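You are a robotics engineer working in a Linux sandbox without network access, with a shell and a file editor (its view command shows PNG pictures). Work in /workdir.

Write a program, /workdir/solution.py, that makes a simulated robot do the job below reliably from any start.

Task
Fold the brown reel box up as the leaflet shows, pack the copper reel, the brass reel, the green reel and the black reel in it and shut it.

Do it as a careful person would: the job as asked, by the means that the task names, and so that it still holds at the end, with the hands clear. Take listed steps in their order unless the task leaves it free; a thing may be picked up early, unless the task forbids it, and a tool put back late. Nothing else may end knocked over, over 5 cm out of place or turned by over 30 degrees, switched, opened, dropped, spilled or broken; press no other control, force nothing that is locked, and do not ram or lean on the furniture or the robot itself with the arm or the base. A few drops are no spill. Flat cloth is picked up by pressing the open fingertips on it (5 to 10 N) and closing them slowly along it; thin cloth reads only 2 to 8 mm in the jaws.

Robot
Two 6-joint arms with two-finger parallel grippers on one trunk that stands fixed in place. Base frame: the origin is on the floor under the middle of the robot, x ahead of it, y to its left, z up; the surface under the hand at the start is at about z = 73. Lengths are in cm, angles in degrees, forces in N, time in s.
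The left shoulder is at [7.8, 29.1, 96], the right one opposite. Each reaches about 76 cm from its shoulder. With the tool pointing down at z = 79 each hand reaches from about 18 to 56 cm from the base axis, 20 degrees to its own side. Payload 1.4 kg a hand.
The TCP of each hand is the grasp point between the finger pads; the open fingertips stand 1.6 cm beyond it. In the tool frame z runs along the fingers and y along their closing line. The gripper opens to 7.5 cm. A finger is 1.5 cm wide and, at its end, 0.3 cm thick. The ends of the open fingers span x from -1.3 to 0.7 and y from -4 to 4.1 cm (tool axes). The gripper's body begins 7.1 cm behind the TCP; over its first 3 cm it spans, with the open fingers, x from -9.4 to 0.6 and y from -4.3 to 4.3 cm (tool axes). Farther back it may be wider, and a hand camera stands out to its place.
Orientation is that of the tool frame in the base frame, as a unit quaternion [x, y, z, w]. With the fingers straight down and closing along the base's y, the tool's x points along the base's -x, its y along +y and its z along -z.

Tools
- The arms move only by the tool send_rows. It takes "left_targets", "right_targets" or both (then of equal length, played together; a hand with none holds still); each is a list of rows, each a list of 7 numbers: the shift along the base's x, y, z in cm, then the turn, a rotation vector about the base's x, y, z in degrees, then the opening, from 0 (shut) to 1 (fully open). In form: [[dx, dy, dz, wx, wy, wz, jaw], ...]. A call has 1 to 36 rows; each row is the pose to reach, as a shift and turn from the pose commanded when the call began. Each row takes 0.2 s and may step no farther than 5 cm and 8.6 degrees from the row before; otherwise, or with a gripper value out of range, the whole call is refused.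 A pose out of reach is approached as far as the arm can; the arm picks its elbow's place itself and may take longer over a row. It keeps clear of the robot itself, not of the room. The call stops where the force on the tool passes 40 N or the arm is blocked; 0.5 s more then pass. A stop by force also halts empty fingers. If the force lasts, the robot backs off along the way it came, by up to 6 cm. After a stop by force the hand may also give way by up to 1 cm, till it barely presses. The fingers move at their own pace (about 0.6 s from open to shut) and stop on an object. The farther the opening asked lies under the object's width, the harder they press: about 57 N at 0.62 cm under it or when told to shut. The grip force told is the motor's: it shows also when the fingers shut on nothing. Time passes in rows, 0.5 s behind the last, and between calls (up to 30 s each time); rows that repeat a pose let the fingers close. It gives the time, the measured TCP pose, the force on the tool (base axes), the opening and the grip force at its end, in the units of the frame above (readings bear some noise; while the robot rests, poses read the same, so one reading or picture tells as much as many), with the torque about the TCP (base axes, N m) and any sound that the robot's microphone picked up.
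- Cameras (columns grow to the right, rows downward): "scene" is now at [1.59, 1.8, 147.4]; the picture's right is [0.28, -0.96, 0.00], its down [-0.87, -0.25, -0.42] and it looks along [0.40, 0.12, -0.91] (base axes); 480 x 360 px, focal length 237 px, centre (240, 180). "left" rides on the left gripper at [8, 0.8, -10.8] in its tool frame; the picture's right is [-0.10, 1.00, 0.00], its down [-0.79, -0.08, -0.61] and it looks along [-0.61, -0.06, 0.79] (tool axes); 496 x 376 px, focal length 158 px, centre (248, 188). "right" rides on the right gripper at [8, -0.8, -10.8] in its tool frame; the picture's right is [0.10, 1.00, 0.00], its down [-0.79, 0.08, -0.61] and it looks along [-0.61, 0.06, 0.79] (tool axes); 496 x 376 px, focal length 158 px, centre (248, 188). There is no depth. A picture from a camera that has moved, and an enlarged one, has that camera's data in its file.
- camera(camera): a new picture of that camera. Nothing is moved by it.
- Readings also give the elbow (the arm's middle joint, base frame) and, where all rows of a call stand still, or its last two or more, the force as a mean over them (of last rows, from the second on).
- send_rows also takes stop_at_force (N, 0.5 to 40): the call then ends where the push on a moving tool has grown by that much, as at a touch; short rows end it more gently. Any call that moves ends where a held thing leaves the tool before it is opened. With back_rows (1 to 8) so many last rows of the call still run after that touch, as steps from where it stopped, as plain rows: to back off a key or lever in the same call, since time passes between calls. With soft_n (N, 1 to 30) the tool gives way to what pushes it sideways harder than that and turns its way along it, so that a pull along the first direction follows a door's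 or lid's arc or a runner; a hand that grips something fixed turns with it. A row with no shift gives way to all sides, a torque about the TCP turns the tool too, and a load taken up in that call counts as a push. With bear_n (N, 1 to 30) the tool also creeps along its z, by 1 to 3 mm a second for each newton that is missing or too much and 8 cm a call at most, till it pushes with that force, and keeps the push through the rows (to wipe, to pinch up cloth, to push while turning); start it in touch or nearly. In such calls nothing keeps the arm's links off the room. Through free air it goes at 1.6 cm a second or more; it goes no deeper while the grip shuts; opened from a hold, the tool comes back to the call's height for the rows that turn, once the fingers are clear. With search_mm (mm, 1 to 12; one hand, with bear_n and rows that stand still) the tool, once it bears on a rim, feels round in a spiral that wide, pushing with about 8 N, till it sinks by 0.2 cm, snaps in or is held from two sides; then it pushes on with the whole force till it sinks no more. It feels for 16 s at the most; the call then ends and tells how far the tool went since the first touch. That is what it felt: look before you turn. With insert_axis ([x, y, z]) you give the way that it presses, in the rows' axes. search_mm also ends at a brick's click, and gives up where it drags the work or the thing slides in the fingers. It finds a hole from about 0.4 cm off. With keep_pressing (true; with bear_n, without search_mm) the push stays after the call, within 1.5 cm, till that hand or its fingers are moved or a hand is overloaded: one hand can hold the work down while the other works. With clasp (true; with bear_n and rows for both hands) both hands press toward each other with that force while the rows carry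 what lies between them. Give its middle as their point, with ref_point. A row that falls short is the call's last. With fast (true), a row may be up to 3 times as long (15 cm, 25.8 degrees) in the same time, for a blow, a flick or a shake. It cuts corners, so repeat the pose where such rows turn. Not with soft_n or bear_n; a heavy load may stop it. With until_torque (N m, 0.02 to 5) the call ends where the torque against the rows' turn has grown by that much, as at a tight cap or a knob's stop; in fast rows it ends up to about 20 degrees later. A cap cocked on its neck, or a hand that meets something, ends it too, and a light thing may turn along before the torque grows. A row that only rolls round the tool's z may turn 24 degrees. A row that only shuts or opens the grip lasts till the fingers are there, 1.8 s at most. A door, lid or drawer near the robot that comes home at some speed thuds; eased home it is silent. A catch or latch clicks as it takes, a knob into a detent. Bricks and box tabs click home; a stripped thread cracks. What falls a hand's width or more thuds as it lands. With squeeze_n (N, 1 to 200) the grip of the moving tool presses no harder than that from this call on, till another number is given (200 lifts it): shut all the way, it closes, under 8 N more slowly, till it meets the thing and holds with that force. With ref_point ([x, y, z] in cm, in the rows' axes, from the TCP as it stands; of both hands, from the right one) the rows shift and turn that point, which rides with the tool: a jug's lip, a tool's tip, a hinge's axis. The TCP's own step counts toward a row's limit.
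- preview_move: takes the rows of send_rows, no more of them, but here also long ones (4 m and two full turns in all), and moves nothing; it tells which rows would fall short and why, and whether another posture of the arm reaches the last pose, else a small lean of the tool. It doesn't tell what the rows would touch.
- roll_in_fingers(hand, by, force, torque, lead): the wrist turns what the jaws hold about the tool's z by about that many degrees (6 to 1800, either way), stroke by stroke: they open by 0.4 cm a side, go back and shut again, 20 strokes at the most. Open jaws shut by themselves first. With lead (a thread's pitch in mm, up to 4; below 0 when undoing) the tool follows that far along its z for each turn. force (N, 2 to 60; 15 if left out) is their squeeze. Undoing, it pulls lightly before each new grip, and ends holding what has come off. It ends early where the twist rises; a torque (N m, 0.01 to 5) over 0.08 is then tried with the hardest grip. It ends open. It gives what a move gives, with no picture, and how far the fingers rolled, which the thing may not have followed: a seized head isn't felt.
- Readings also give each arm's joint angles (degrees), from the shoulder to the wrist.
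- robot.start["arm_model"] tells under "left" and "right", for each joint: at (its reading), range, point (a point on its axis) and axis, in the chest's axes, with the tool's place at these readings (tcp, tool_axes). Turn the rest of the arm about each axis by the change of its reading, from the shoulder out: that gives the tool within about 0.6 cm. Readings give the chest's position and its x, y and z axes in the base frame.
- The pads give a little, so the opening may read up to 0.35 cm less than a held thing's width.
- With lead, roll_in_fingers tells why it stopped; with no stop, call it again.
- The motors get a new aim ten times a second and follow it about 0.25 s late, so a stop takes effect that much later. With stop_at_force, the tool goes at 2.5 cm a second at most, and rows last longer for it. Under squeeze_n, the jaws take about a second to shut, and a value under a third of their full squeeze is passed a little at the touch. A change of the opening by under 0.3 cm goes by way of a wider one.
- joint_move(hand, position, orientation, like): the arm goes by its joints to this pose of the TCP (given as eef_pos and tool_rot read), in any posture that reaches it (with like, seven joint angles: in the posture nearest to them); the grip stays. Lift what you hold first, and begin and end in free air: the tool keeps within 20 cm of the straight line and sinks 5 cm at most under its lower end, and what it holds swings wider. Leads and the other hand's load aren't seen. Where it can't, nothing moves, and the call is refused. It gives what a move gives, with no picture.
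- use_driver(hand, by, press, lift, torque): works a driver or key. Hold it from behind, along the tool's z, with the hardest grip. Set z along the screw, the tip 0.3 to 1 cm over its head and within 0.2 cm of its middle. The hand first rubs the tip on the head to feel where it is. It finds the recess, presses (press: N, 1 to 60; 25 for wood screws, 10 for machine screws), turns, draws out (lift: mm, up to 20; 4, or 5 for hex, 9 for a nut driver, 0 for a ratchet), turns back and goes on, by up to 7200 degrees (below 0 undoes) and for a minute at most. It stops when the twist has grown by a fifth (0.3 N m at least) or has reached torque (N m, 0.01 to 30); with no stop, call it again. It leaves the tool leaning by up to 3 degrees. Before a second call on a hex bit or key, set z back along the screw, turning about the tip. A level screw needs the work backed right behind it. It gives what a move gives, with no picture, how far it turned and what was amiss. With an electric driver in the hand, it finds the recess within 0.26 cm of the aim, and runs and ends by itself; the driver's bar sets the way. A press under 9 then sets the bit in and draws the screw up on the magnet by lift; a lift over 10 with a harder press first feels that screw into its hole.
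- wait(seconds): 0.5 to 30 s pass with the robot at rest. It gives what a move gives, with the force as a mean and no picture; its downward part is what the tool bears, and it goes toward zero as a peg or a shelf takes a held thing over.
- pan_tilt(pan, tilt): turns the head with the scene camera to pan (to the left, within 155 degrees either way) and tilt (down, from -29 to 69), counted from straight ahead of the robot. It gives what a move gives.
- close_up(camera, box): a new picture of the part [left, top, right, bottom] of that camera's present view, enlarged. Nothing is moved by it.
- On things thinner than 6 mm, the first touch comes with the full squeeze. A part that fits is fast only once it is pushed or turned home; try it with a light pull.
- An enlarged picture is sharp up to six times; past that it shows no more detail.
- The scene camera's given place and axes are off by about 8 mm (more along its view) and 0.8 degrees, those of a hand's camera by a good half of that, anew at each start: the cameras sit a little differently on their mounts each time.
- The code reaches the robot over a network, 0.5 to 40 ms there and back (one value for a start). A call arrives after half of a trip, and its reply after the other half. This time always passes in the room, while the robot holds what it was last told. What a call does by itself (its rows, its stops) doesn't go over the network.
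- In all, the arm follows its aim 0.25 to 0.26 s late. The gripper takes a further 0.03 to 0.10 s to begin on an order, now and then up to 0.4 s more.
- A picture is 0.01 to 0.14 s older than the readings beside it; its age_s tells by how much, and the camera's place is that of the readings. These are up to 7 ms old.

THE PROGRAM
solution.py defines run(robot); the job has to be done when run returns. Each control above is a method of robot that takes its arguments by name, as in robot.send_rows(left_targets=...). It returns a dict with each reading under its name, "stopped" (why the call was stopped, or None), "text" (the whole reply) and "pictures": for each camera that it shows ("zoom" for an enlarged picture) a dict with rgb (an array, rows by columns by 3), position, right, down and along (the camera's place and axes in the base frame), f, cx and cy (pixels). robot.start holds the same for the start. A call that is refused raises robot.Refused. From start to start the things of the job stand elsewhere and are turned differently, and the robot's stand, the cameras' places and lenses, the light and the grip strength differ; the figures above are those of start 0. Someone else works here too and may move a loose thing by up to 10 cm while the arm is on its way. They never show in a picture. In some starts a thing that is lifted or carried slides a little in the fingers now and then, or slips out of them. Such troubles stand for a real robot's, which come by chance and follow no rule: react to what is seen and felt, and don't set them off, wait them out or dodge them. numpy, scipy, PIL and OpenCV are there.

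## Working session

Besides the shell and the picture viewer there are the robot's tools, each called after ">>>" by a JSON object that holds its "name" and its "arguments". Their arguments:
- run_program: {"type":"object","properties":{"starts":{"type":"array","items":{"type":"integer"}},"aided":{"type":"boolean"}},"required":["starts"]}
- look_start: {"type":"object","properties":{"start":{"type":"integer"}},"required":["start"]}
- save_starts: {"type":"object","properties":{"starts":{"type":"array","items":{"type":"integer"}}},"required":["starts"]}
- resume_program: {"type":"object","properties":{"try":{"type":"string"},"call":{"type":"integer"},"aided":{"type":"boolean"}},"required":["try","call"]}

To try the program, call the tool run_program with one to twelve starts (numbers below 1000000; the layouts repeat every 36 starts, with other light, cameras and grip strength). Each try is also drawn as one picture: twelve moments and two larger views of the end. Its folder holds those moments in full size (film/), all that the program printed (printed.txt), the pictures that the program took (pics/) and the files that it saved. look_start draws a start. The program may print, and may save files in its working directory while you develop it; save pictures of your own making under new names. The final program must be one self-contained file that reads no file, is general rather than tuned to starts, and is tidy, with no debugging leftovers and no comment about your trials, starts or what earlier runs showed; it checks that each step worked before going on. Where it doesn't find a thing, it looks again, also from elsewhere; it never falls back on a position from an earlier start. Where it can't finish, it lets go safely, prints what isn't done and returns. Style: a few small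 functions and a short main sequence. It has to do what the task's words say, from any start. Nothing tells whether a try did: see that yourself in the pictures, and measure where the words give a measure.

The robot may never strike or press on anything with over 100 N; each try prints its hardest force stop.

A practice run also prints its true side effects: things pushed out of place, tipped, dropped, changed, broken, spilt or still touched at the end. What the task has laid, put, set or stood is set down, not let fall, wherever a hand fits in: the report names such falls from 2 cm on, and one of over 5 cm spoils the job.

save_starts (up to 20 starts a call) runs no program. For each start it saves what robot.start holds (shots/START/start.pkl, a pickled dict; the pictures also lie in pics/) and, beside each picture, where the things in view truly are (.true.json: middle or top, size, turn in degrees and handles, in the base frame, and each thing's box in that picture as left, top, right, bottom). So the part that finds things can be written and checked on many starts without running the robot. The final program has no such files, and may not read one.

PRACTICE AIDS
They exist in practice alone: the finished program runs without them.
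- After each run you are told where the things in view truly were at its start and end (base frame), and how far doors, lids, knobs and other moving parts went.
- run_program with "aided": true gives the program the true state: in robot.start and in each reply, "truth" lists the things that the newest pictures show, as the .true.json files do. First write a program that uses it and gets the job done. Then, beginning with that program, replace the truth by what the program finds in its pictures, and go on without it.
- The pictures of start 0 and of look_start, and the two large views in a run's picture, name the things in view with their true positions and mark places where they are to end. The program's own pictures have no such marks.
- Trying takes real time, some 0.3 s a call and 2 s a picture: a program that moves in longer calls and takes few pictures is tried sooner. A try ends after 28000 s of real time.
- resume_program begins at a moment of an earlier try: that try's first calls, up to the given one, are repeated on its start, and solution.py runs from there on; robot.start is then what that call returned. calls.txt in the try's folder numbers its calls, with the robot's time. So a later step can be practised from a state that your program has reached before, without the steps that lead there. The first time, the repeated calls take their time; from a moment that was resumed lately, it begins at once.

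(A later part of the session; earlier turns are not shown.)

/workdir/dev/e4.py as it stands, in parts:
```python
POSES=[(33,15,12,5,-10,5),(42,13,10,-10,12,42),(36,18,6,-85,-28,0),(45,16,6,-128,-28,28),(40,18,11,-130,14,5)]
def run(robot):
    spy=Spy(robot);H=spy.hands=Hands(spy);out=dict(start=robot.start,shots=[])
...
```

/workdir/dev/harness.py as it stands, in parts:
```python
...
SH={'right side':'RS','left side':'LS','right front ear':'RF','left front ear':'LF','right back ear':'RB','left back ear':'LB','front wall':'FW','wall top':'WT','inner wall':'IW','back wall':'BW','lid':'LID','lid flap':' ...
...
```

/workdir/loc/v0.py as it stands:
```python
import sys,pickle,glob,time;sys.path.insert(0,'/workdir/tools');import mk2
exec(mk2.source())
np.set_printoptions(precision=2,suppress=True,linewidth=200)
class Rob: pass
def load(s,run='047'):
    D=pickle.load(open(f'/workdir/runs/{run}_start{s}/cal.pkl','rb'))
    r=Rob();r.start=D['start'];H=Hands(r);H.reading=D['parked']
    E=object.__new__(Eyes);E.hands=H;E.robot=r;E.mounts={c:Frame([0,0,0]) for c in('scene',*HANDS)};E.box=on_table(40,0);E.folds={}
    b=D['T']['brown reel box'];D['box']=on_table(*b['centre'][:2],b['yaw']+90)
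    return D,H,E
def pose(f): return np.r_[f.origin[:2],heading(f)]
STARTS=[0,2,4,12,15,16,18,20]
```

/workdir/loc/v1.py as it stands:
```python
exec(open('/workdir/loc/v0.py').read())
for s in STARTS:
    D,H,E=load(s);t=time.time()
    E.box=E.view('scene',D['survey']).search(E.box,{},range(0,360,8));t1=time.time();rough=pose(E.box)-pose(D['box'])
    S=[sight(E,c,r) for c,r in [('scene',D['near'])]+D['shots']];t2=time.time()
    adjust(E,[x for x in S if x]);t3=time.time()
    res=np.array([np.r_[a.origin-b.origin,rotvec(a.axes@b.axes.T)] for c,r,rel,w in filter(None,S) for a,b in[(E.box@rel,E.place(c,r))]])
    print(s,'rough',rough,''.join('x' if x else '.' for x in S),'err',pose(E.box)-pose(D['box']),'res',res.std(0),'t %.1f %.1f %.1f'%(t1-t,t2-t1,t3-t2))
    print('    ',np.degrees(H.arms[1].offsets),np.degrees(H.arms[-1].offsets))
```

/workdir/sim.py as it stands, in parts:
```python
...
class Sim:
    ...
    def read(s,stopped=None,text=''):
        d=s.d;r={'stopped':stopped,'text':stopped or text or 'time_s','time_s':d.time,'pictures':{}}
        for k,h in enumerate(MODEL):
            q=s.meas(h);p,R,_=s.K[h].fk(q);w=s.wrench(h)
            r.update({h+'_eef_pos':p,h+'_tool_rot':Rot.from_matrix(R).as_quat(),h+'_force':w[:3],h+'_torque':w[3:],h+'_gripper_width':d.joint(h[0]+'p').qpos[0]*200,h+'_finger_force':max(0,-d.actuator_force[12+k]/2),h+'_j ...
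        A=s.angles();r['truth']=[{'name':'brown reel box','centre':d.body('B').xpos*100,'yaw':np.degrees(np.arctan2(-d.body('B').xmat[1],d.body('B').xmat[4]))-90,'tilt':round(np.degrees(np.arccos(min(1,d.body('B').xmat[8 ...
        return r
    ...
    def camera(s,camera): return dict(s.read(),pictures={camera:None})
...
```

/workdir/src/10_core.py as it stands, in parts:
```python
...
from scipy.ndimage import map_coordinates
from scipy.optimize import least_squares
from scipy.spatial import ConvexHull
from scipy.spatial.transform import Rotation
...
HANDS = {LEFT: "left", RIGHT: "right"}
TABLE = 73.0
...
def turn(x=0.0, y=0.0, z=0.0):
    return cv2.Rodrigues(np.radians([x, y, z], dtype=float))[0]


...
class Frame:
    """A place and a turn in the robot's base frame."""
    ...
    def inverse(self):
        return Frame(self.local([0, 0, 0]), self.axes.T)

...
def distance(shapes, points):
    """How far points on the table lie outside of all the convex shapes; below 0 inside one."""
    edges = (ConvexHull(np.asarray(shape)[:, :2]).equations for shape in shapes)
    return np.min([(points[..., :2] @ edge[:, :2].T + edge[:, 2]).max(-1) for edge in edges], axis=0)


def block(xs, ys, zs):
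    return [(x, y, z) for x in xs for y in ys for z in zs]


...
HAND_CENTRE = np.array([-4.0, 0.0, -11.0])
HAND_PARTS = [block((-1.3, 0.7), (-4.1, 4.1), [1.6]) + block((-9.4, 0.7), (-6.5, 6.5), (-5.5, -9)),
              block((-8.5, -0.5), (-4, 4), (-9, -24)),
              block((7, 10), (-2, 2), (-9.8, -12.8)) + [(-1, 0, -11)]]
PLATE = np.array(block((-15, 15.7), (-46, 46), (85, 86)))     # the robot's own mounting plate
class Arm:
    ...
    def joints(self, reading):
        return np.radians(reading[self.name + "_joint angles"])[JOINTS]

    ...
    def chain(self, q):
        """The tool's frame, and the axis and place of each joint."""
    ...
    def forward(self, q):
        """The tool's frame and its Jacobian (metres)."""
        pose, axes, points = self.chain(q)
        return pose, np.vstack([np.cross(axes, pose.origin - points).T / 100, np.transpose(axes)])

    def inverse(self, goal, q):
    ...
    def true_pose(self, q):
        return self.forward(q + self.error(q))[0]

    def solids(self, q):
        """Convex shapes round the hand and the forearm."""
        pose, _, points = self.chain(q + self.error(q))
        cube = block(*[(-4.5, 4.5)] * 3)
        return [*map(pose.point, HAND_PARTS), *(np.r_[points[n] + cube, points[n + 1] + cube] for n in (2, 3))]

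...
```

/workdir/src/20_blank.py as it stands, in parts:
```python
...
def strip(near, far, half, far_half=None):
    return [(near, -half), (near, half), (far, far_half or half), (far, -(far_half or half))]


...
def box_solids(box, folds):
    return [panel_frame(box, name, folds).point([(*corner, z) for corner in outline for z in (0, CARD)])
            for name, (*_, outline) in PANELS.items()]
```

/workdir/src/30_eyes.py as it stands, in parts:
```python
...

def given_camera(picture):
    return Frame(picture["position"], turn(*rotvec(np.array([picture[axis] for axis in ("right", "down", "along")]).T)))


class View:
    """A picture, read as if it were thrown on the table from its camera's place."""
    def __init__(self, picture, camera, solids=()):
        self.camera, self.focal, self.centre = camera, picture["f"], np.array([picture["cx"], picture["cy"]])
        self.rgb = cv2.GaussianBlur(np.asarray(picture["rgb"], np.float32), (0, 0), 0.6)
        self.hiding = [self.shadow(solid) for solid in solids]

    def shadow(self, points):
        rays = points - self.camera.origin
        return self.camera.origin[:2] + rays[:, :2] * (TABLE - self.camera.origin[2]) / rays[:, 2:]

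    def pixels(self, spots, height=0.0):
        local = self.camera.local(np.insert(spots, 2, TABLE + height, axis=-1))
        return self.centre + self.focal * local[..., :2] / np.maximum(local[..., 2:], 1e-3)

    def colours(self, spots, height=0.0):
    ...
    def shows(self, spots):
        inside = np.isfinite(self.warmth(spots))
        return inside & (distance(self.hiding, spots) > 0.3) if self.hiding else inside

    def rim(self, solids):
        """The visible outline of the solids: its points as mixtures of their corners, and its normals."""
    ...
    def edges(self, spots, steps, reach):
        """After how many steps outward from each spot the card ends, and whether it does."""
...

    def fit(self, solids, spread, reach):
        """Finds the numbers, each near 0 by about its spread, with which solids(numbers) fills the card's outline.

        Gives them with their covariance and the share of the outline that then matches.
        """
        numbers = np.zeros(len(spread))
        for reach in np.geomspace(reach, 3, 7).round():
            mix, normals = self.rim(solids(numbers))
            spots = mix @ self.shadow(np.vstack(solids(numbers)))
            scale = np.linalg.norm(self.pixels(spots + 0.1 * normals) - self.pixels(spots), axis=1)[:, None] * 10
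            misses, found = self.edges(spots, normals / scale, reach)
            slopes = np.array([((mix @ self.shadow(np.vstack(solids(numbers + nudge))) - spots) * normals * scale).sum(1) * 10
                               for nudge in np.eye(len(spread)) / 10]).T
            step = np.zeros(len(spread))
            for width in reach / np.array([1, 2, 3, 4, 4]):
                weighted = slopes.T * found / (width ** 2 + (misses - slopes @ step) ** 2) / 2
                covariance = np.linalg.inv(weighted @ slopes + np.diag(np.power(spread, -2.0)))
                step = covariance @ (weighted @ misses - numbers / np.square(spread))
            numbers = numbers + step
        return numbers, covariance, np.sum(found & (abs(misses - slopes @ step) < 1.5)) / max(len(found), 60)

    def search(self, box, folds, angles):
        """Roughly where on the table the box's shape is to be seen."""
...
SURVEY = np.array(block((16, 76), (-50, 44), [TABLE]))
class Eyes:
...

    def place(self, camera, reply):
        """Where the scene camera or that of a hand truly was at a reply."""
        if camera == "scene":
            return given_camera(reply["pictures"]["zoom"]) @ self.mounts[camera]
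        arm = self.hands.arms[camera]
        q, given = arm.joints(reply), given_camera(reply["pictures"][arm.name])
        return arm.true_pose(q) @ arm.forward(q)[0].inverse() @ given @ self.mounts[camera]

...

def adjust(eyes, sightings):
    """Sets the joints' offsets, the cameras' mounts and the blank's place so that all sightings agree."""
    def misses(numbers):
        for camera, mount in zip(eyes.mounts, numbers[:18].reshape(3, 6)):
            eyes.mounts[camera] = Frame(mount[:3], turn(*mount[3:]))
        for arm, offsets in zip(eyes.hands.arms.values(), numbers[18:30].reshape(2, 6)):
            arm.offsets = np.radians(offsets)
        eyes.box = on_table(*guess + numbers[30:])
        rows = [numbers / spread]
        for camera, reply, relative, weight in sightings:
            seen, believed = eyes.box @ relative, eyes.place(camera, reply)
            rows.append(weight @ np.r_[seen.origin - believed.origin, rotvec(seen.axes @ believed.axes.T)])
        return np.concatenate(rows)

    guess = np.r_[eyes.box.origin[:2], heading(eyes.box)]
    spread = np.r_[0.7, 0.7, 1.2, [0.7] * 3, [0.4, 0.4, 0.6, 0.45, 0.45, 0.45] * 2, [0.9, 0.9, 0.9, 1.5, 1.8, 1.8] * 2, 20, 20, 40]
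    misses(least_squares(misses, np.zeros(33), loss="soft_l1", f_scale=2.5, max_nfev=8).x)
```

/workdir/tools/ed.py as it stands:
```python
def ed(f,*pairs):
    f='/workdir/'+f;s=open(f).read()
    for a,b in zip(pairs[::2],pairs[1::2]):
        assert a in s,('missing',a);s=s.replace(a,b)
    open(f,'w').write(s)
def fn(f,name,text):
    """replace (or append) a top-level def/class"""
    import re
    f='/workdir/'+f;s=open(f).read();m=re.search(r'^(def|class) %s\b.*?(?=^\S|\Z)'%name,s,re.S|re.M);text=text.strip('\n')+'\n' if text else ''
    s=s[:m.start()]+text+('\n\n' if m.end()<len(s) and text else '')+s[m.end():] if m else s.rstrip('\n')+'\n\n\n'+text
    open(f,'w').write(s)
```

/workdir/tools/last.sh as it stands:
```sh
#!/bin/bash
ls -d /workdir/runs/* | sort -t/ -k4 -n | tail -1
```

View /workdir/pics/m.png

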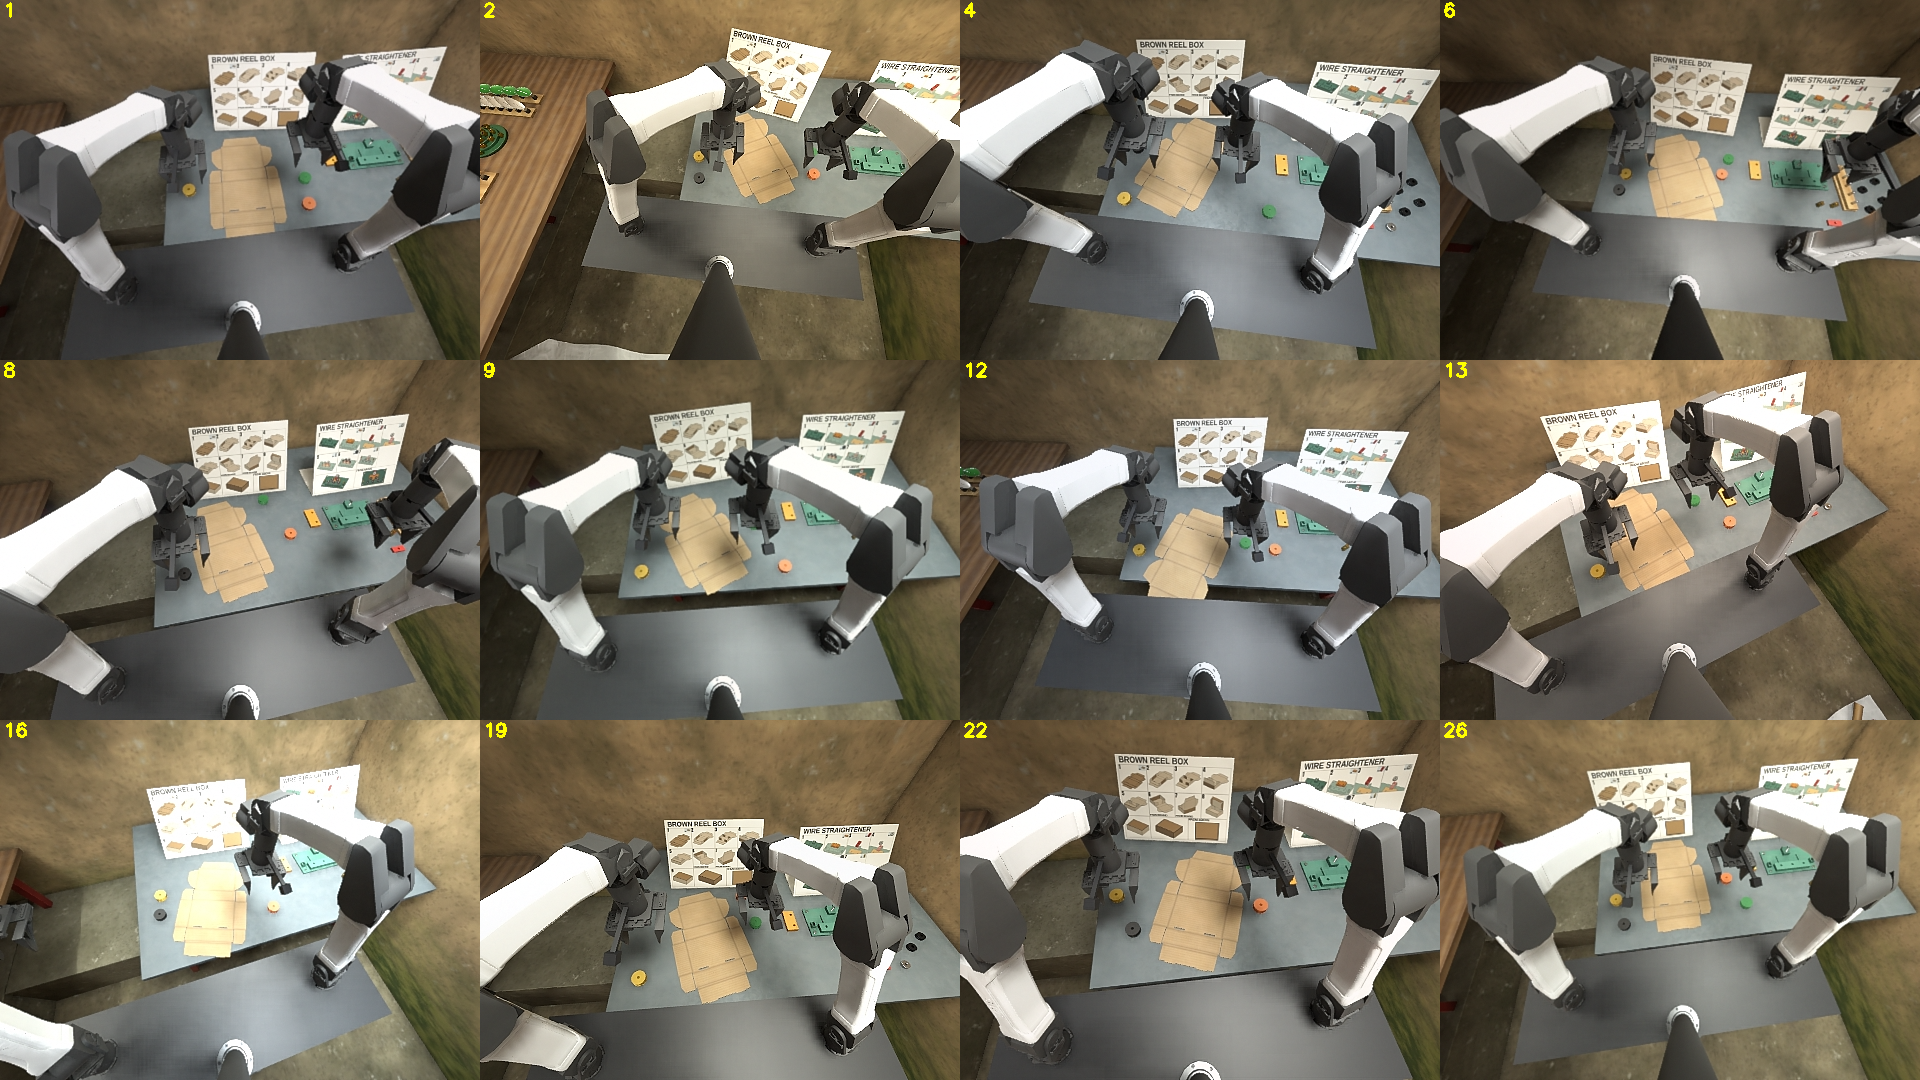

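```bash
cd /workdir && cat tools/mont.py && python3 - <<'E'
import pickle
D=pickle.load(open('runs/047_start0/cal.pkl','rb'))
r=D['shots'][0][1];print(r.keys(),r['text'],{k:v for k,v in r['pictures']['left'].items() if k!='rgb'})
print({k:v for k,v in D['near']['pictures']['zoom'].items() if k!='rgb'},D['near']['pictures']['zoom']['rgb'].shape)
print({k:v for k,v in D['survey']['pictures']['zoom'].items() if k!='rgb'},D['survey']['pictures']['zoom']['rgb'].shape)
E
```

```text
import sys,glob,cv2,numpy as np,subprocess,os
# usage: mont.py [run|last] [pattern] [cols] [width] [slice]
a=sys.argv[1:]+[None]*5
run=subprocess.check_output('/workdir/tools/last.sh').decode().strip() if a[0] in(None,'last') else glob.glob(f'/workdir/runs/{int(a[0]):03d}_*')[0]
fs=[f for f in sorted(glob.glob(run+'/'+(a[1] or 'pics/*.png'))) if '/000_' not in f]
if a[4]: fs=eval('fs[%s]'%a[4]) if ':' in a[4] else [fs[int(i)] for i in a[4].split(',')]
cols=int(a[2] or 3);w=int(a[3] or 480);h=w*3//4
ims=[]
for f in fs:
    im=cv2.resize(cv2.imread(f),(w,h),interpolation=cv2.INTER_CUBIC if w>496 else cv2.INTER_AREA);cv2.putText(im,os.path.basename(f)[:-4],(3,14),0,.45,(0,255,255),1);ims.append(im)
while len(ims)%cols: ims.append(ims[0]*0)
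cv2.imwrite('/workdir/pics/m.png',np.vstack([np.hstack(ims[i:i+cols]) for i in range(0,len(ims),cols)]))
dict_keys(['stopped', 'text', 'taken', 'truth', 'pictures']) taken {'position': array([22.8 , 15.93, 95.99]), 'right': array([ 0.0238,  0.9962, -0.0835]), 'down': array([0.6641, 0.0467, 0.7462]), 'along': array([ 0.7472, -0.0733, -0.6605]), 'f': 157.8, 'cx': 248.0, 'cy': 188.0, 'age_s': 0.037}
{'position': array([  1.9 ,   0.  , 147.45]), 'right': array([-6.e-04, -1.e+00,  0.e+00]), 'down': array([-9.066e-01,  5.000e-04, -4.220e-01]), 'along': array([ 4.220e-01, -2.000e-04, -9.066e-01]), 'f': 608.3, 'cx': 282.4, 'cy': 198.0, 'age_s': 0.026} (360, 480, 3)
{'position': array([  1.9 ,   0.  , 147.45]), 'right': array([-5.e-04, -1.e+00,  0.e+00]), 'down': array([-9.066e-01,  5.000e-04, -4.220e-01]), 'along': array([ 4.220e-01, -2.000e-04, -9.066e-01]), 'f': 352.2, 'cx': 225.9, 'cy': 199.3, 'age_s': 0.05} (360, 480, 3)
```

```bash
cd /workdir && sed -i "s/glob.glob(f'\/workdir\/runs\/{int(a\[0\]):03d}_\*')\[0\]/glob.glob('\/workdir\/runs\/'+(a[0] if '_' in a[0] else f'{int(a[0]):03d}_*'))[0]/" tools/mont.py && PYTHONPATH=tools python3 - <<'E'
from ed import *
s=open('src/30_eyes.py').read()
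a=s.index('    def place(self');b=s.index('def adjust(')
s=s[:a]+'''    def place(self, camera, picture):
        """Where the scene camera or that of a hand truly was for a picture."""
        given = given_camera(picture) @ self.mounts[camera]
        if camera == "scene":
            return given
        arm = self.hands.arms[camera]
        q = arm.joints(picture["reading"])
        return arm.true_pose(q) @ arm.forward(q)[0].inverse() @ given

    def take(self, camera, points=SURVEY):
        """A picture of a hand's camera, or that part of the scene which holds the points."""
        if camera != "scene":
            return {**self.robot.camera(camera=HANDS[camera])["pictures"][HANDS[camera]], "reading": self.hands.reading}
        pixels = self.whole.pixels(self.whole.shadow(points))
        middle, size = (pixels.min(0) + pixels.max(0)) / 2, 2 * self.whole.centre
        half = size * min(((np.ptp(pixels, axis=0) + 20) / size).max(), 1) / 2
        middle = np.clip(middle, half, size - half)
        reply = self.robot.close_up(camera=camera, box=np.r_[middle - half, middle + half].round().astype(int).tolist())
        return {**reply["pictures"]["zoom"], "reading": self.hands.reading}

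    def view(self, camera, picture):
        arms = [solid for arm in self.hands.arms.values() for solid in arm.solids(arm.joints(picture["reading"]))]
        return View(picture, self.place(camera, picture), [PLATE, *arms] if camera == "scene" else [])

    def look(self, camera="scene", points=SURVEY):
        return self.view(camera, self.take(camera, points))


def sight(eyes, camera, picture):
    """Where a camera stands to the flat blank, and the weight of that sighting. None if it does not show the blank."""
    view = eyes.view(camera, picture)

    def blank(error):
        return view.camera @ Frame(view.camera.origin + error[:3], turn(*error[3:]) @ view.camera.axes).inverse() @ eyes.box

    error, covariance, share = view.fit(lambda error: box_solids(blank(error), {}), [1.5] * 3 + [4] * 3, 30)
    play = np.diag(np.square([0.17] * 3 + [0.4] * 3)) * (camera != "scene")
    if share > 0.4:
        return camera, picture, blank(error).inverse() @ view.camera, np.linalg.inv(np.linalg.cholesky(covariance + play))


'''+s[b:].replace('reply','picture')
open('src/30_eyes.py','w').write(s)
s=open('loc/v0.py').read().replace("    return D,H,E","""    for k in('survey','near'): D[k]={**D[k]['pictures']['zoom'],'reading':D['parked']}
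    out=[]
    for (h,r),(x,y,z,yaw,ah,le) in zip(D['shots'],np.repeat(POSES,2,0)):
        n=HANDS[h];A=H.arms[h];p=r['pictures'][n];m=A.forward(A.joints(D['start']))[0].inverse()@given_camera(D['start']['pictures'][n])
        A.q=A.inverse(given_camera(p)@m.inverse(),A.q);assert np.linalg.norm((A.forward(A.q)[0]@m).origin-p['position'])<.1
        out.append((h,{**p,'reading':{**D['parked'],n+'_joint angles':np.insert(np.degrees(A.q),2,0)}}))
    D['shots']=out
    return D,H,E""")+"POSES=[(33,15,12,5,-10,5),(42,13,10,-10,12,42),(36,18,6,-85,-28,0),(45,16,6,-128,-28,28),(40,18,11,-130,14,5)]\n"
open('loc/v0.py','w').write(s)
E
python3 loc/v1.py; python3 tools/mont.py 047_start12 'pics/*.png' 4 400 1:
```

```text
0 rough [-1.6  0.2 -2. ] xxxxxxxxxxx err [-1.44  0.15 -1.2 ] res [0.77 0.57 0.42 0.76 0.75 1.05] t 0.7 1.1 1.6
     [ 0.23  0.1   0.09  0.05 -0.12 -0.15] [-0.11 -0.    0.11  0.09  0.11  0.23]
2 rough [-0.5  0.3 -4. ] xxxxx.xxxxx err [-0.5   0.26 -3.67] res [1.45 0.78 0.76 0.89 1.41 1.32] t 0.9 1.2 1.4
     [-0.11  0.04  0.03  0.05 -0.05  0.05] [-0.09  0.08  0.11  0.11 -0.    0.11]
4 rough [ 0.2  0.9 -3. ] xxxxxxxxxxx err [ 0.28  0.5  -2.14] res [0.7  0.66 0.43 0.78 1.36 1.04] t 0.9 1.1 1.5
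     [ 0.05 -0.27 -0.2  -0.22  0.01 -0.18] [-0.06 -0.11 -0.07 -0.05  0.08  0.19]
12 rough [ 2.4 -0.6  0. ] xxxxxx.xxxx err [ 1.78 -0.57  0.13] res [0.47 0.78 1.63 1.79 1.97 0.92] t 0.9 1.1 1.4
     [ 0.1  -0.04 -0.17 -0.09  0.04 -0.08] [ 0.06 -0.06 -0.15 -0.12  0.13 -0.09]
15 rough [-1.8  0.5 -1. ] xxxxxxxx.xx err [-1.55  0.22 -0.56] res [0.36 0.32 0.33 1.34 1.2  0.9 ] t 0.9 1.1 1.4
     [ 0.31  0.13  0.36  0.37  0.1  -0.29] [ 0.12  0.21  0.28  0.33 -0.08  0.01]
16 rough [0.8 1.9 4. ] xxxxx.xxxxx err [0.53 1.55 3.53] res [0.75 0.83 0.58 1.09 1.01 0.95] t 0.9 1.1 1.4
     [-0.18  0.02  0.1   0.1   0.1   0.09] [ 0.2  -0.16 -0.29 -0.21 -0.09 -0.12]
18 rough [-2.   0.1 -3. ] xxxxxxxxxxx err [-1.44 -0.2  -2.39] res [0.45 1.09 0.57 1.36 1.27 1.36] t 0.9 1.1 1.5
     [ 0.09 -0.35 -0.21 -0.22 -0.12 -0.01] [0.01 0.16 0.35 0.33 0.12 0.25]
20 rough [ 0.7 -1.4  1. ] xxxxx.xxxxx err [-0.17  0.01 -0.1 ] res [1.05 0.48 0.86 0.6  2.95 0.45] t 0.9 1.1 1.6
     [ 0.36 -0.46 -0.46 -0.43 -0.05 -0.21] [-0.64  0.65  0.43  0.57 -0.12  0.05]
```

View /workdir/pics/m.png

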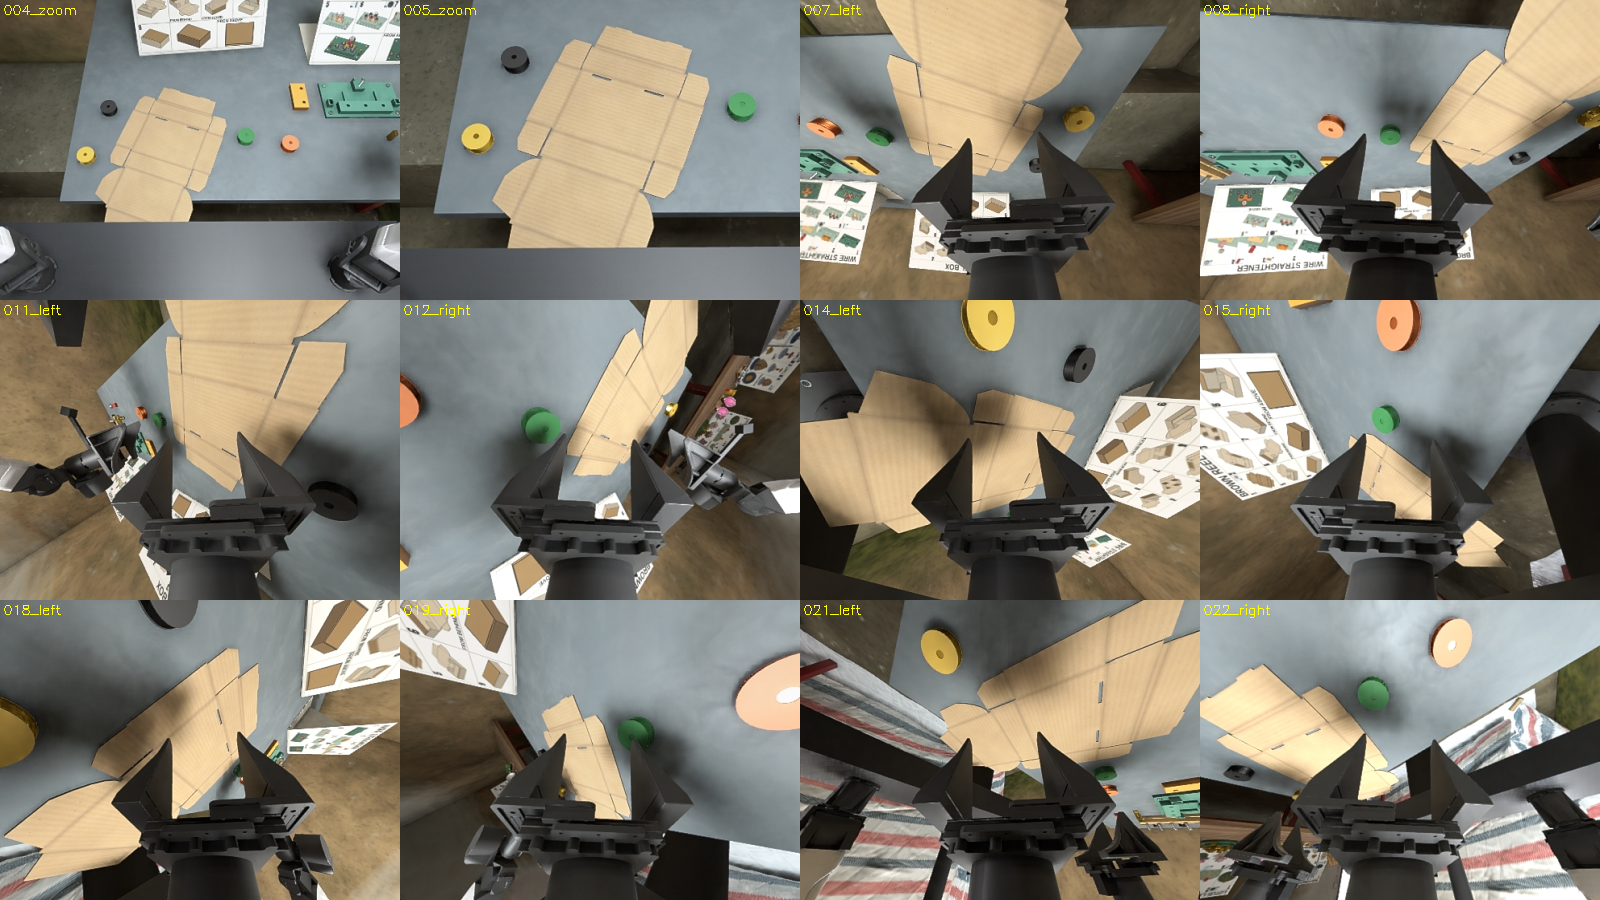

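```bash
cd /workdir && PYTHONPATH=tools python3 - <<'E'
from ed import *
ed('src/30_eyes.py','''    misses(least_squares(misses, np.zeros(33), loss="soft_l1", f_scale=2.5, max_nfev=8).x)''','''    misses(least_squares(misses, np.zeros(33), x_scale=10 * spread, loss="soft_l1", f_scale=2.5, max_nfev=10).x)''',
'''        self.hiding = [self.shadow(solid) for solid in solids]
''','''        self.hiding = [self.project(solid) for solid in solids]

    def project(self, points):
        local = self.camera.local(points)
        return self.centre + self.focal * local[..., :2] / np.maximum(local[..., 2:], 0.1)
''','''        local = self.camera.local(np.insert(spots, 2, TABLE + height, axis=-1))
        return self.centre + self.focal * local[..., :2] / np.maximum(local[..., 2:], 1e-3)
''','''        return self.project(np.insert(spots, 2, TABLE + height, axis=-1))
''','(distance(self.hiding, spots) > 0.3) if self.hiding else inside','(distance(self.hiding, self.pixels(spots)) > 4)',
'''        arms = [solid for arm in self.hands.arms.values() for solid in arm.solids(arm.joints(picture["reading"]))]
        return View(picture, self.place(camera, picture), [PLATE, *arms] if camera == "scene" else [])
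''','''        arms = [arm for hand, arm in self.hands.arms.items() if camera in ("scene", hand)]
        solids = [solid for arm in arms for solid in arm.solids(picture["reading"])]
        return View(picture, self.place(camera, picture), [PLATE, *solids] if camera == "scene" else solids[:4])
''')
ed('src/10_core.py','''HAND_PARTS = [block((-1.3, 0.7), (-4.1, 4.1), [1.6]) + block((-9.4, 0.7), (-6.5, 6.5), (-5.5, -9)),
              block((-8.5, -0.5), (-4, 4), (-9, -24)),''','''FINGER_SHAPE = np.array(block((-0.8, 0.5), (0, 0.2), [1.6]) + block((-9.4, 0.5), (0, 2.8), [-5.5]))
HAND_PARTS = [block((-9.4, 0.7), (-6.5, 6.5), (-5.5, -9)), block((-8.5, -0.5), (-4, 4), (-9, -24)),''')
fn('src/10_core.py','solids','''    def solids(self, reading):
        """Convex shapes round the fingers, the hand and the forearm."""
        q, gap = self.joints(reading), reading[self.name + "_gripper_width"]
        pose, _, points = self.chain(q + self.error(q))
        fingers, cube = [(FINGER_SHAPE + [0, gap / 2, 0]) * [1, side, 1] for side in (1, -1)], block(*[(-4.5, 4.5)] * 3)
        return [*map(pose.point, fingers + HAND_PARTS), *(np.r_[points[n] + cube, points[n + 1] + cube] for n in (2, 3))]
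''')
E
cat tools/ed.py; grep -n -A8 "def solids" src/10_core.py; python3 loc/v1.py
```

```text
def ed(f,*pairs):
    f='/workdir/'+f;s=open(f).read()
    for a,b in zip(pairs[::2],pairs[1::2]):
        assert a in s,('missing',a);s=s.replace(a,b)
    open(f,'w').write(s)
def fn(f,name,text):
    """replace (or append) a top-level def/class"""
    import re
    f='/workdir/'+f;s=open(f).read();m=re.search(r'^(def|class) %s\b.*?(?=^\S|\Z)'%name,s,re.S|re.M);text=text.strip('\n')+'\n' if text else ''
    s=s[:m.start()]+text+('\n\n' if m.end()<len(s) and text else '')+s[m.end():] if m else s.rstrip('\n')+'\n\n\n'+text
    open(f,'w').write(s)
173:    def solids(self, q):
174-        """Convex shapes round the hand and the forearm."""
175-        pose, _, points = self.chain(q + self.error(q))
176-        cube = block(*[(-4.5, 4.5)] * 3)
177-        return [*map(pose.point, HAND_PARTS), *(np.r_[points[n] + cube, points[n + 1] + cube] for n in (2, 3))]
178-
179-    def aim(self, key):
180-        """The command under which the fingertip reaches the waypoint and pushes as asked."""
181-        axes = tool(*key[TURN])
--
289:    def solids(self, reading):
290-        """Convex shapes round the fingers, the hand and the forearm."""
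291-        q, gap = self.joints(reading), reading[self.name + "_gripper_width"]
292-        pose, _, points = self.chain(q + self.error(q))
293-        fingers, cube = [(FINGER_SHAPE + [0, gap / 2, 0]) * [1, side, 1] for side in (1, -1)], block(*[(-4.5, 4.5)] * 3)
294-        return [*map(pose.point, fingers + HAND_PARTS), *(np.r_[points[n] + cube, points[n + 1] + cube] for n in (2, 3))]Traceback (most recent call last):
  File "/workdir/loc/v1.py", line 4, in <module>
    E.box=E.view('scene',D['survey']).search(E.box,{},range(0,360,8));t1=time.time();rough=pose(E.box)-pose(D['box'])
          ~~~~~~^^^^^^^^^^^^^^^^^^^^^
  File "<string>", line 490, in view
  File "<string>", line 175, in solids
  File "<string>", line 166, in error
  File "<string>", line 150, in forward
  File "<string>", line 142, in chain
TypeError: unsupported operand type(s) for -: 'dict' and 'float'
```

```bash
cd /workdir && cat >> tools/ed.py <<'E'
def method(f,name,text):
    """replace a method"""
    import re
    f='/workdir/'+f;s=open(f).read();m=re.search(r'^    def %s\b.*?\n(?=\n+ {0,4}\S|\Z)'%name,s,re.S|re.M);assert m,name
    open(f,'w').write(s[:m.start()]+text.strip('\n')+'\n'+s[m.end():])
E
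PYTHONPATH=tools python3 - <<'E'
from ed import *
s=open('src/10_core.py').read();i=s.rindex('    def solids(');t=s[i:];open('src/10_core.py','w').write(s[:i].rstrip('\n')+'\n')
method('src/10_core.py','solids',t)
E
grep -n "HAND_PARTS\|\.solids(" *.py loc/*.py | head; python3 loc/v1.py
```

```text
solution.py:108:HAND_PARTS = [block((-1.3, 0.7), (-4.1, 4.1), [1.6]) + block((-9.4, 0.7), (-6.5, 6.5), (-5.5, -9)),
solution.py:177:        return [*map(pose.point, HAND_PARTS), *(np.r_[points[n] + cube, points[n + 1] + cube] for n in (2, 3))]
solution.py:475:        arms = [solid for arm in self.hands.arms.values() for solid in arm.solids(arm.joints(self.hands.reading))]
0 rough [-1.6  0.2 -2. ] xxxxxxxxxxx err [-1.74  0.18 -0.37] res [0.68 0.66 0.4  0.95 0.78 1.09] t 0.8 1.1 0.9
     [ 0.  0.  0.  0. -0. -0.] [-0.  0.  0.  0.  0.  0.]
2 rough [-0.5  0.3 -4. ] xxxxxxxxxxx err [-0.38  0.28 -0.22] res [0.34 0.79 0.74 1.24 1.32 1.59] t 0.9 1.1 1.3
     [-0.  0.  0.  0. -0.  0.] [-0.  0.  0.  0. -0.  0.]
4 rough [ 0.2  0.9 -3. ] xxxxxx.xxxx err [0.18 0.67 0.35] res [0.36 0.51 0.56 0.76 1.76 0.91] t 0.9 1.1 1.0
     [-0. -0. -0. -0.  0. -0.] [-0. -0. -0. -0.  0.  0.]
12 rough [ 2.4 -0.6  0. ] xxxxxxxxxxx err [ 1.22 -0.78  0.39] res [0.45 0.61 0.75 1.54 2.17 1.05] t 0.9 1.2 1.1
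     [ 0. -0. -0. -0.  0. -0.] [ 0. -0. -0. -0.  0. -0.]
15 rough [-1.8  0.5 -1. ] xxxxxxxx.xx err [-1.76  0.19 -0.64] res [0.28 0.19 0.2  0.45 0.34 0.19] t 0.9 1.2 1.4
     [ 0.67 -0.08  0.54  1.8   0.99 -2.  ] [ 0.1   0.34  0.35  2.4  -0.66 -0.21]
16 rough [0.8 1.9 4. ] xxxxxxxxxxx err [0.44 1.96 0.7 ] res [0.36 0.36 0.63 1.14 1.36 1.04] t 0.9 1.2 1.1
     [-0.01 -0.    0.    0.01  0.03  0.02] [ 0.01 -0.01 -0.01 -0.03 -0.02  0.  ]
18 rough [-2.   0.1 -3. ] xxxxxxxxxxx err [-1.96 -0.15 -1.23] res [0.95 0.57 1.07 1.22 2.04 1.98] t 0.9 1.2 1.1
     [ 0. -0. -0. -0. -0.  0.] [0. 0. 0. 0. 0. 0.]
20 rough [ 0.7 -1.4  1. ] xxxxxxxxxxx err [-1.1   1.14 -1.11] res [0.72 0.88 0.77 0.95 2.86 0.51] t 0.9 1.2 1.1
     [ 0.38 -0.25 -0.34 -0.79 -0.19 -1.09] [-0.52  0.31  0.22  0.65 -0.23  0.93]
```

```bash
cd /workdir && PYTHONPATH=tools python3 - <<'E'
from ed import *
ed('src/30_eyes.py','''    misses(least_squares(misses, np.zeros(33), x_scale=10 * spread, loss="soft_l1", f_scale=2.5, max_nfev=10).x)''','''    numbers = np.zeros(len(spread))
    for widths in ([1000], [30, 10], [5, 3, 2.5]):
        numbers = improve(misses, numbers, spread, widths)[0]''',
'''        rows = [numbers / spread]
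''','''        rows = []
''',
'''def given_camera(''','''def improve(misses, numbers, spread, widths):
    """One step toward the numbers, each near 0 by about its spread, that make misses(numbers) small.

    Misses beyond the widths count for little. Gives the numbers, their covariance and the misses left.
    """
    now, step = misses(numbers), np.zeros(len(spread))
    slopes = np.array([misses(numbers + nudge) - now for nudge in np.eye(len(spread)) / 20]).T * 20
    for width in widths:
        weighted = slopes.T / (1 + ((now + slopes @ step) / width) ** 2)
        covariance = np.linalg.inv(weighted @ slopes + np.diag(np.power(spread, -2.0)))
        step = -covariance @ (weighted @ now + numbers / np.square(spread))
    return numbers + step, covariance, misses(numbers + step)


def given_camera(''')
method('src/30_eyes.py','fit','''    def fit(self, solids, spread, reach):
        """The numbers with which solids(numbers) fills the card's outline, their covariance and the share that matches."""
        def misses(numbers):
            return ((mix @ self.shadow(np.vstack(solids(numbers))) - spots) * normals * scale).sum(1)[found] - ends[found]

        numbers = np.zeros(len(spread))
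        for reach in np.geomspace(reach, 3, 7).round():
            mix, normals = self.rim(solids(numbers))
            spots = mix @ self.shadow(np.vstack(solids(numbers)))
            scale = np.linalg.norm(self.pixels(spots + 0.1 * normals) - self.pixels(spots), axis=1)[:, None] * 10
            ends, found = self.edges(spots, normals / scale, reach)
            numbers, covariance, left = improve(lambda numbers: misses(numbers) * 3 / reach, numbers, spread, [3, 1.5, 1, 0.7, 0.7])
        return numbers, covariance, np.sum(abs(left) < 1.5) / max(len(found), 60)
''')
ed('src/10_core.py','from scipy.optimize import least_squares\n','')
E
python3 loc/v1.py
```

```text
0 rough [-1.6  0.2 -2. ] xxxxxxxxxxx err [-0.66 -0.08  0.14] res [0.11 0.13 0.08 0.17 0.18 0.24] t 1.0 1.2 0.7
     [-0.13 -0.65  0.02  1.11 -0.56 -0.45] [ 0.52 -0.7   0.26  0.31  1.88  2.51]
2 rough [-0.5  0.3 -4. ] xxxxxxxxxxx err [-1.53  0.14  0.41] res [0.12 0.58 0.13 0.98 0.34 0.54] t 1.0 1.2 0.7
     [-1.7  -0.56  0.3   3.14 -2.09  2.33] [-0.23 -0.8   0.91  1.98 -0.64 -1.38]
4 rough [ 0.2  0.9 -3. ] xxxxxx.xxxx err [ 1.07 -0.51 -0.53] res [0.11 0.14 0.13 0.17 0.23 0.3 ] t 0.9 1.2 0.6
     [ 0.92 -1.17  0.18 -3.62  0.74  0.07] [-0.54 -0.38 -0.66 -0.69  1.82  1.96]
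12 rough [ 2.4 -0.6  0. ] xxxxxxxxxxx err [0.27 0.06 1.32] res [0.24 0.15 0.16 0.44 0.28 0.29] t 0.9 1.3 0.6
     [-0.25 -0.19 -0.91  1.09  0.83  0.13] [ 1.94 -0.66 -0.32 -2.01  3.44 -0.98]
15 rough [-1.8  0.5 -1. ] xxxxxxxx.xx err [-1.79  0.1  -0.62] res [0.08 0.1  0.05 0.26 0.15 0.2 ] t 0.9 1.3 0.6
     [ 0.65 -0.66  0.39  2.49  0.97 -2.09] [-0.31 -0.44  0.15  3.79 -0.69 -0.54]
16 rough [0.8 1.9 4. ] xxxxxxxxxxx err [0.17 1.13 1.58] res [0.13 0.1  0.19 0.13 0.19 0.15] t 1.0 1.3 0.7
     [-0.99 -0.36 -0.32  1.44  2.14  0.78] [ 0.9  -1.07  0.38 -2.77 -1.25  1.07]
18 rough [-2.   0.1 -3. ] xxxxxxxxxxx err [-0.51 -1.02 -1.93] res [1.08 0.4  0.81 1.5  0.83 1.65] t 1.0 1.3 0.7
     [ 1.39 -0.99  0.05 -2.85 -0.79  2.81] [-1.14 -0.13 -0.35  2.26  1.08  0.  ]
20 rough [ 0.7 -1.4  1. ] xxxxxxxxxxx err [-1.75 -0.5  -2.74] res [0.24 1.28 0.17 1.21 0.68 1.92] t 1.0 1.2 0.7
     [ 1.64 -1.07  0.53 -1.49 -0.29 -2.18] [-2.55  0.61 -0.34  5.35 -1.45  0.95]
```

```bash
cd /workdir && cat >> loc/v0.py <<'E'
def draw(view,solids,col=(255,0,0),im=None,k=1):
    if im is None: im=cv2.resize(view.rgb.astype(np.uint8),None,fx=k,fy=k)
    mix,n=view.rim(solids)
    for p in view.pixels(mix@view.shadow(np.vstack(solids))): cv2.circle(im,tuple((p*k).astype(int).tolist()),1,col,-1)
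    return im
def sheet(ims,cols,w,labels=None):
    h=w*3//4;ims=[cv2.resize(i,(w,h),interpolation=cv2.INTER_AREA) for i in ims]
    for i,l in zip(ims,labels or []): cv2.putText(i,str(l),(3,14),0,.45,(255,255,0),1)
    while len(ims)%cols: ims.append(ims[0]*0)
    cv2.imwrite('/workdir/pics/m.png',np.vstack([np.hstack(ims[i:i+cols]) for i in range(0,len(ims),cols)])[...,::-1])
E
cat > loc/v2.py <<'E'
exec(open('/workdir/loc/v0.py').read())
ims=[];L=[];_fit=View.fit;SH=[]
def fit(*a): r=_fit(*a);SH.append(r[2]);return r
View.fit=fit
for s in STARTS:
    D,H,E=load(s)
    E.box=E.view('scene',D['survey']).search(E.box,{},range(0,360,8));SH.clear()
    shots=[('scene',D['near'])]+D['shots'];S=[sight(E,c,r) for c,r in shots];a=np.array(SH);rough=E.box
    E.box=D['box'];SH.clear();S2=[sight(E,c,r) for c,r in shots];print(s,a,'\n  ',np.array(SH))
    for i,(x,y) in enumerate(zip(S,S2)):
        if not x or not y or np.linalg.norm(x[2].origin-y[2].origin)>.4:
            v=E.view(*shots[i]);im=None
            for z,col in((x,(255,0,0)),(y,(0,255,0))):
                if z: im=draw(v,box_solids(v.camera@z[2].inverse(),{}),col,im)
            ims.append(v.rgb.astype(np.uint8) if im is None else im);L.append(f'{s}/{i} {a[i]:.2f} {SH[i]:.2f}')
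sheet(ims[:12],4,400,L)
E
python3 loc/v2.py
```

```text
0 [0.98 0.96 0.99 0.99 0.94 0.92 0.97 0.9  0.98 0.99 0.99] 
   [0.98 0.96 0.99 0.99 0.94 0.92 0.97 0.9  0.98 0.99 0.99]
2 [0.95 1.   0.93 0.99 1.   0.63 0.92 0.97 0.95 0.98 0.98] 
   [0.95 0.99 0.93 0.99 1.   0.62 0.92 0.97 0.95 0.99 0.98]
4 [0.96 0.83 1.   1.   0.94 0.93 0.28 0.92 0.97 0.99 0.99] 
   [0.96 0.83 1.   1.   0.94 0.93 0.52 0.92 0.97 0.99 0.99]
12 [0.86 0.93 0.95 0.95 0.83 0.91 0.52 0.91 1.   0.81 0.89] 
   [0.86 0.93 0.95 0.96 0.83 0.91 0.53 0.91 1.   0.81 0.89]
15 [1.   1.   0.96 0.77 0.97 0.93 0.85 0.97 0.32 0.87 0.97] 
   [1.   1.   0.96 0.77 0.97 0.93 0.85 0.97 0.98 0.86 0.97]
16 [0.93 0.57 0.9  0.79 0.94 0.67 1.   0.61 1.   0.48 0.94] 
   [0.93 0.57 0.9  0.79 0.95 0.67 1.   0.61 1.   0.47 0.94]
18 [0.96 0.88 0.89 0.97 0.94 0.57 0.93 0.47 0.99 0.9  0.98] 
   [0.96 0.88 0.89 0.97 0.94 0.52 0.93 0.41 0.99 0.9  0.99]
20 [0.95 0.79 0.94 0.92 1.   0.57 0.53 1.   0.95 0.82 0.99] 
   [0.95 0.79 0.94 0.92 1.   0.55 0.94 1.   0.95 0.82 0.99]
```

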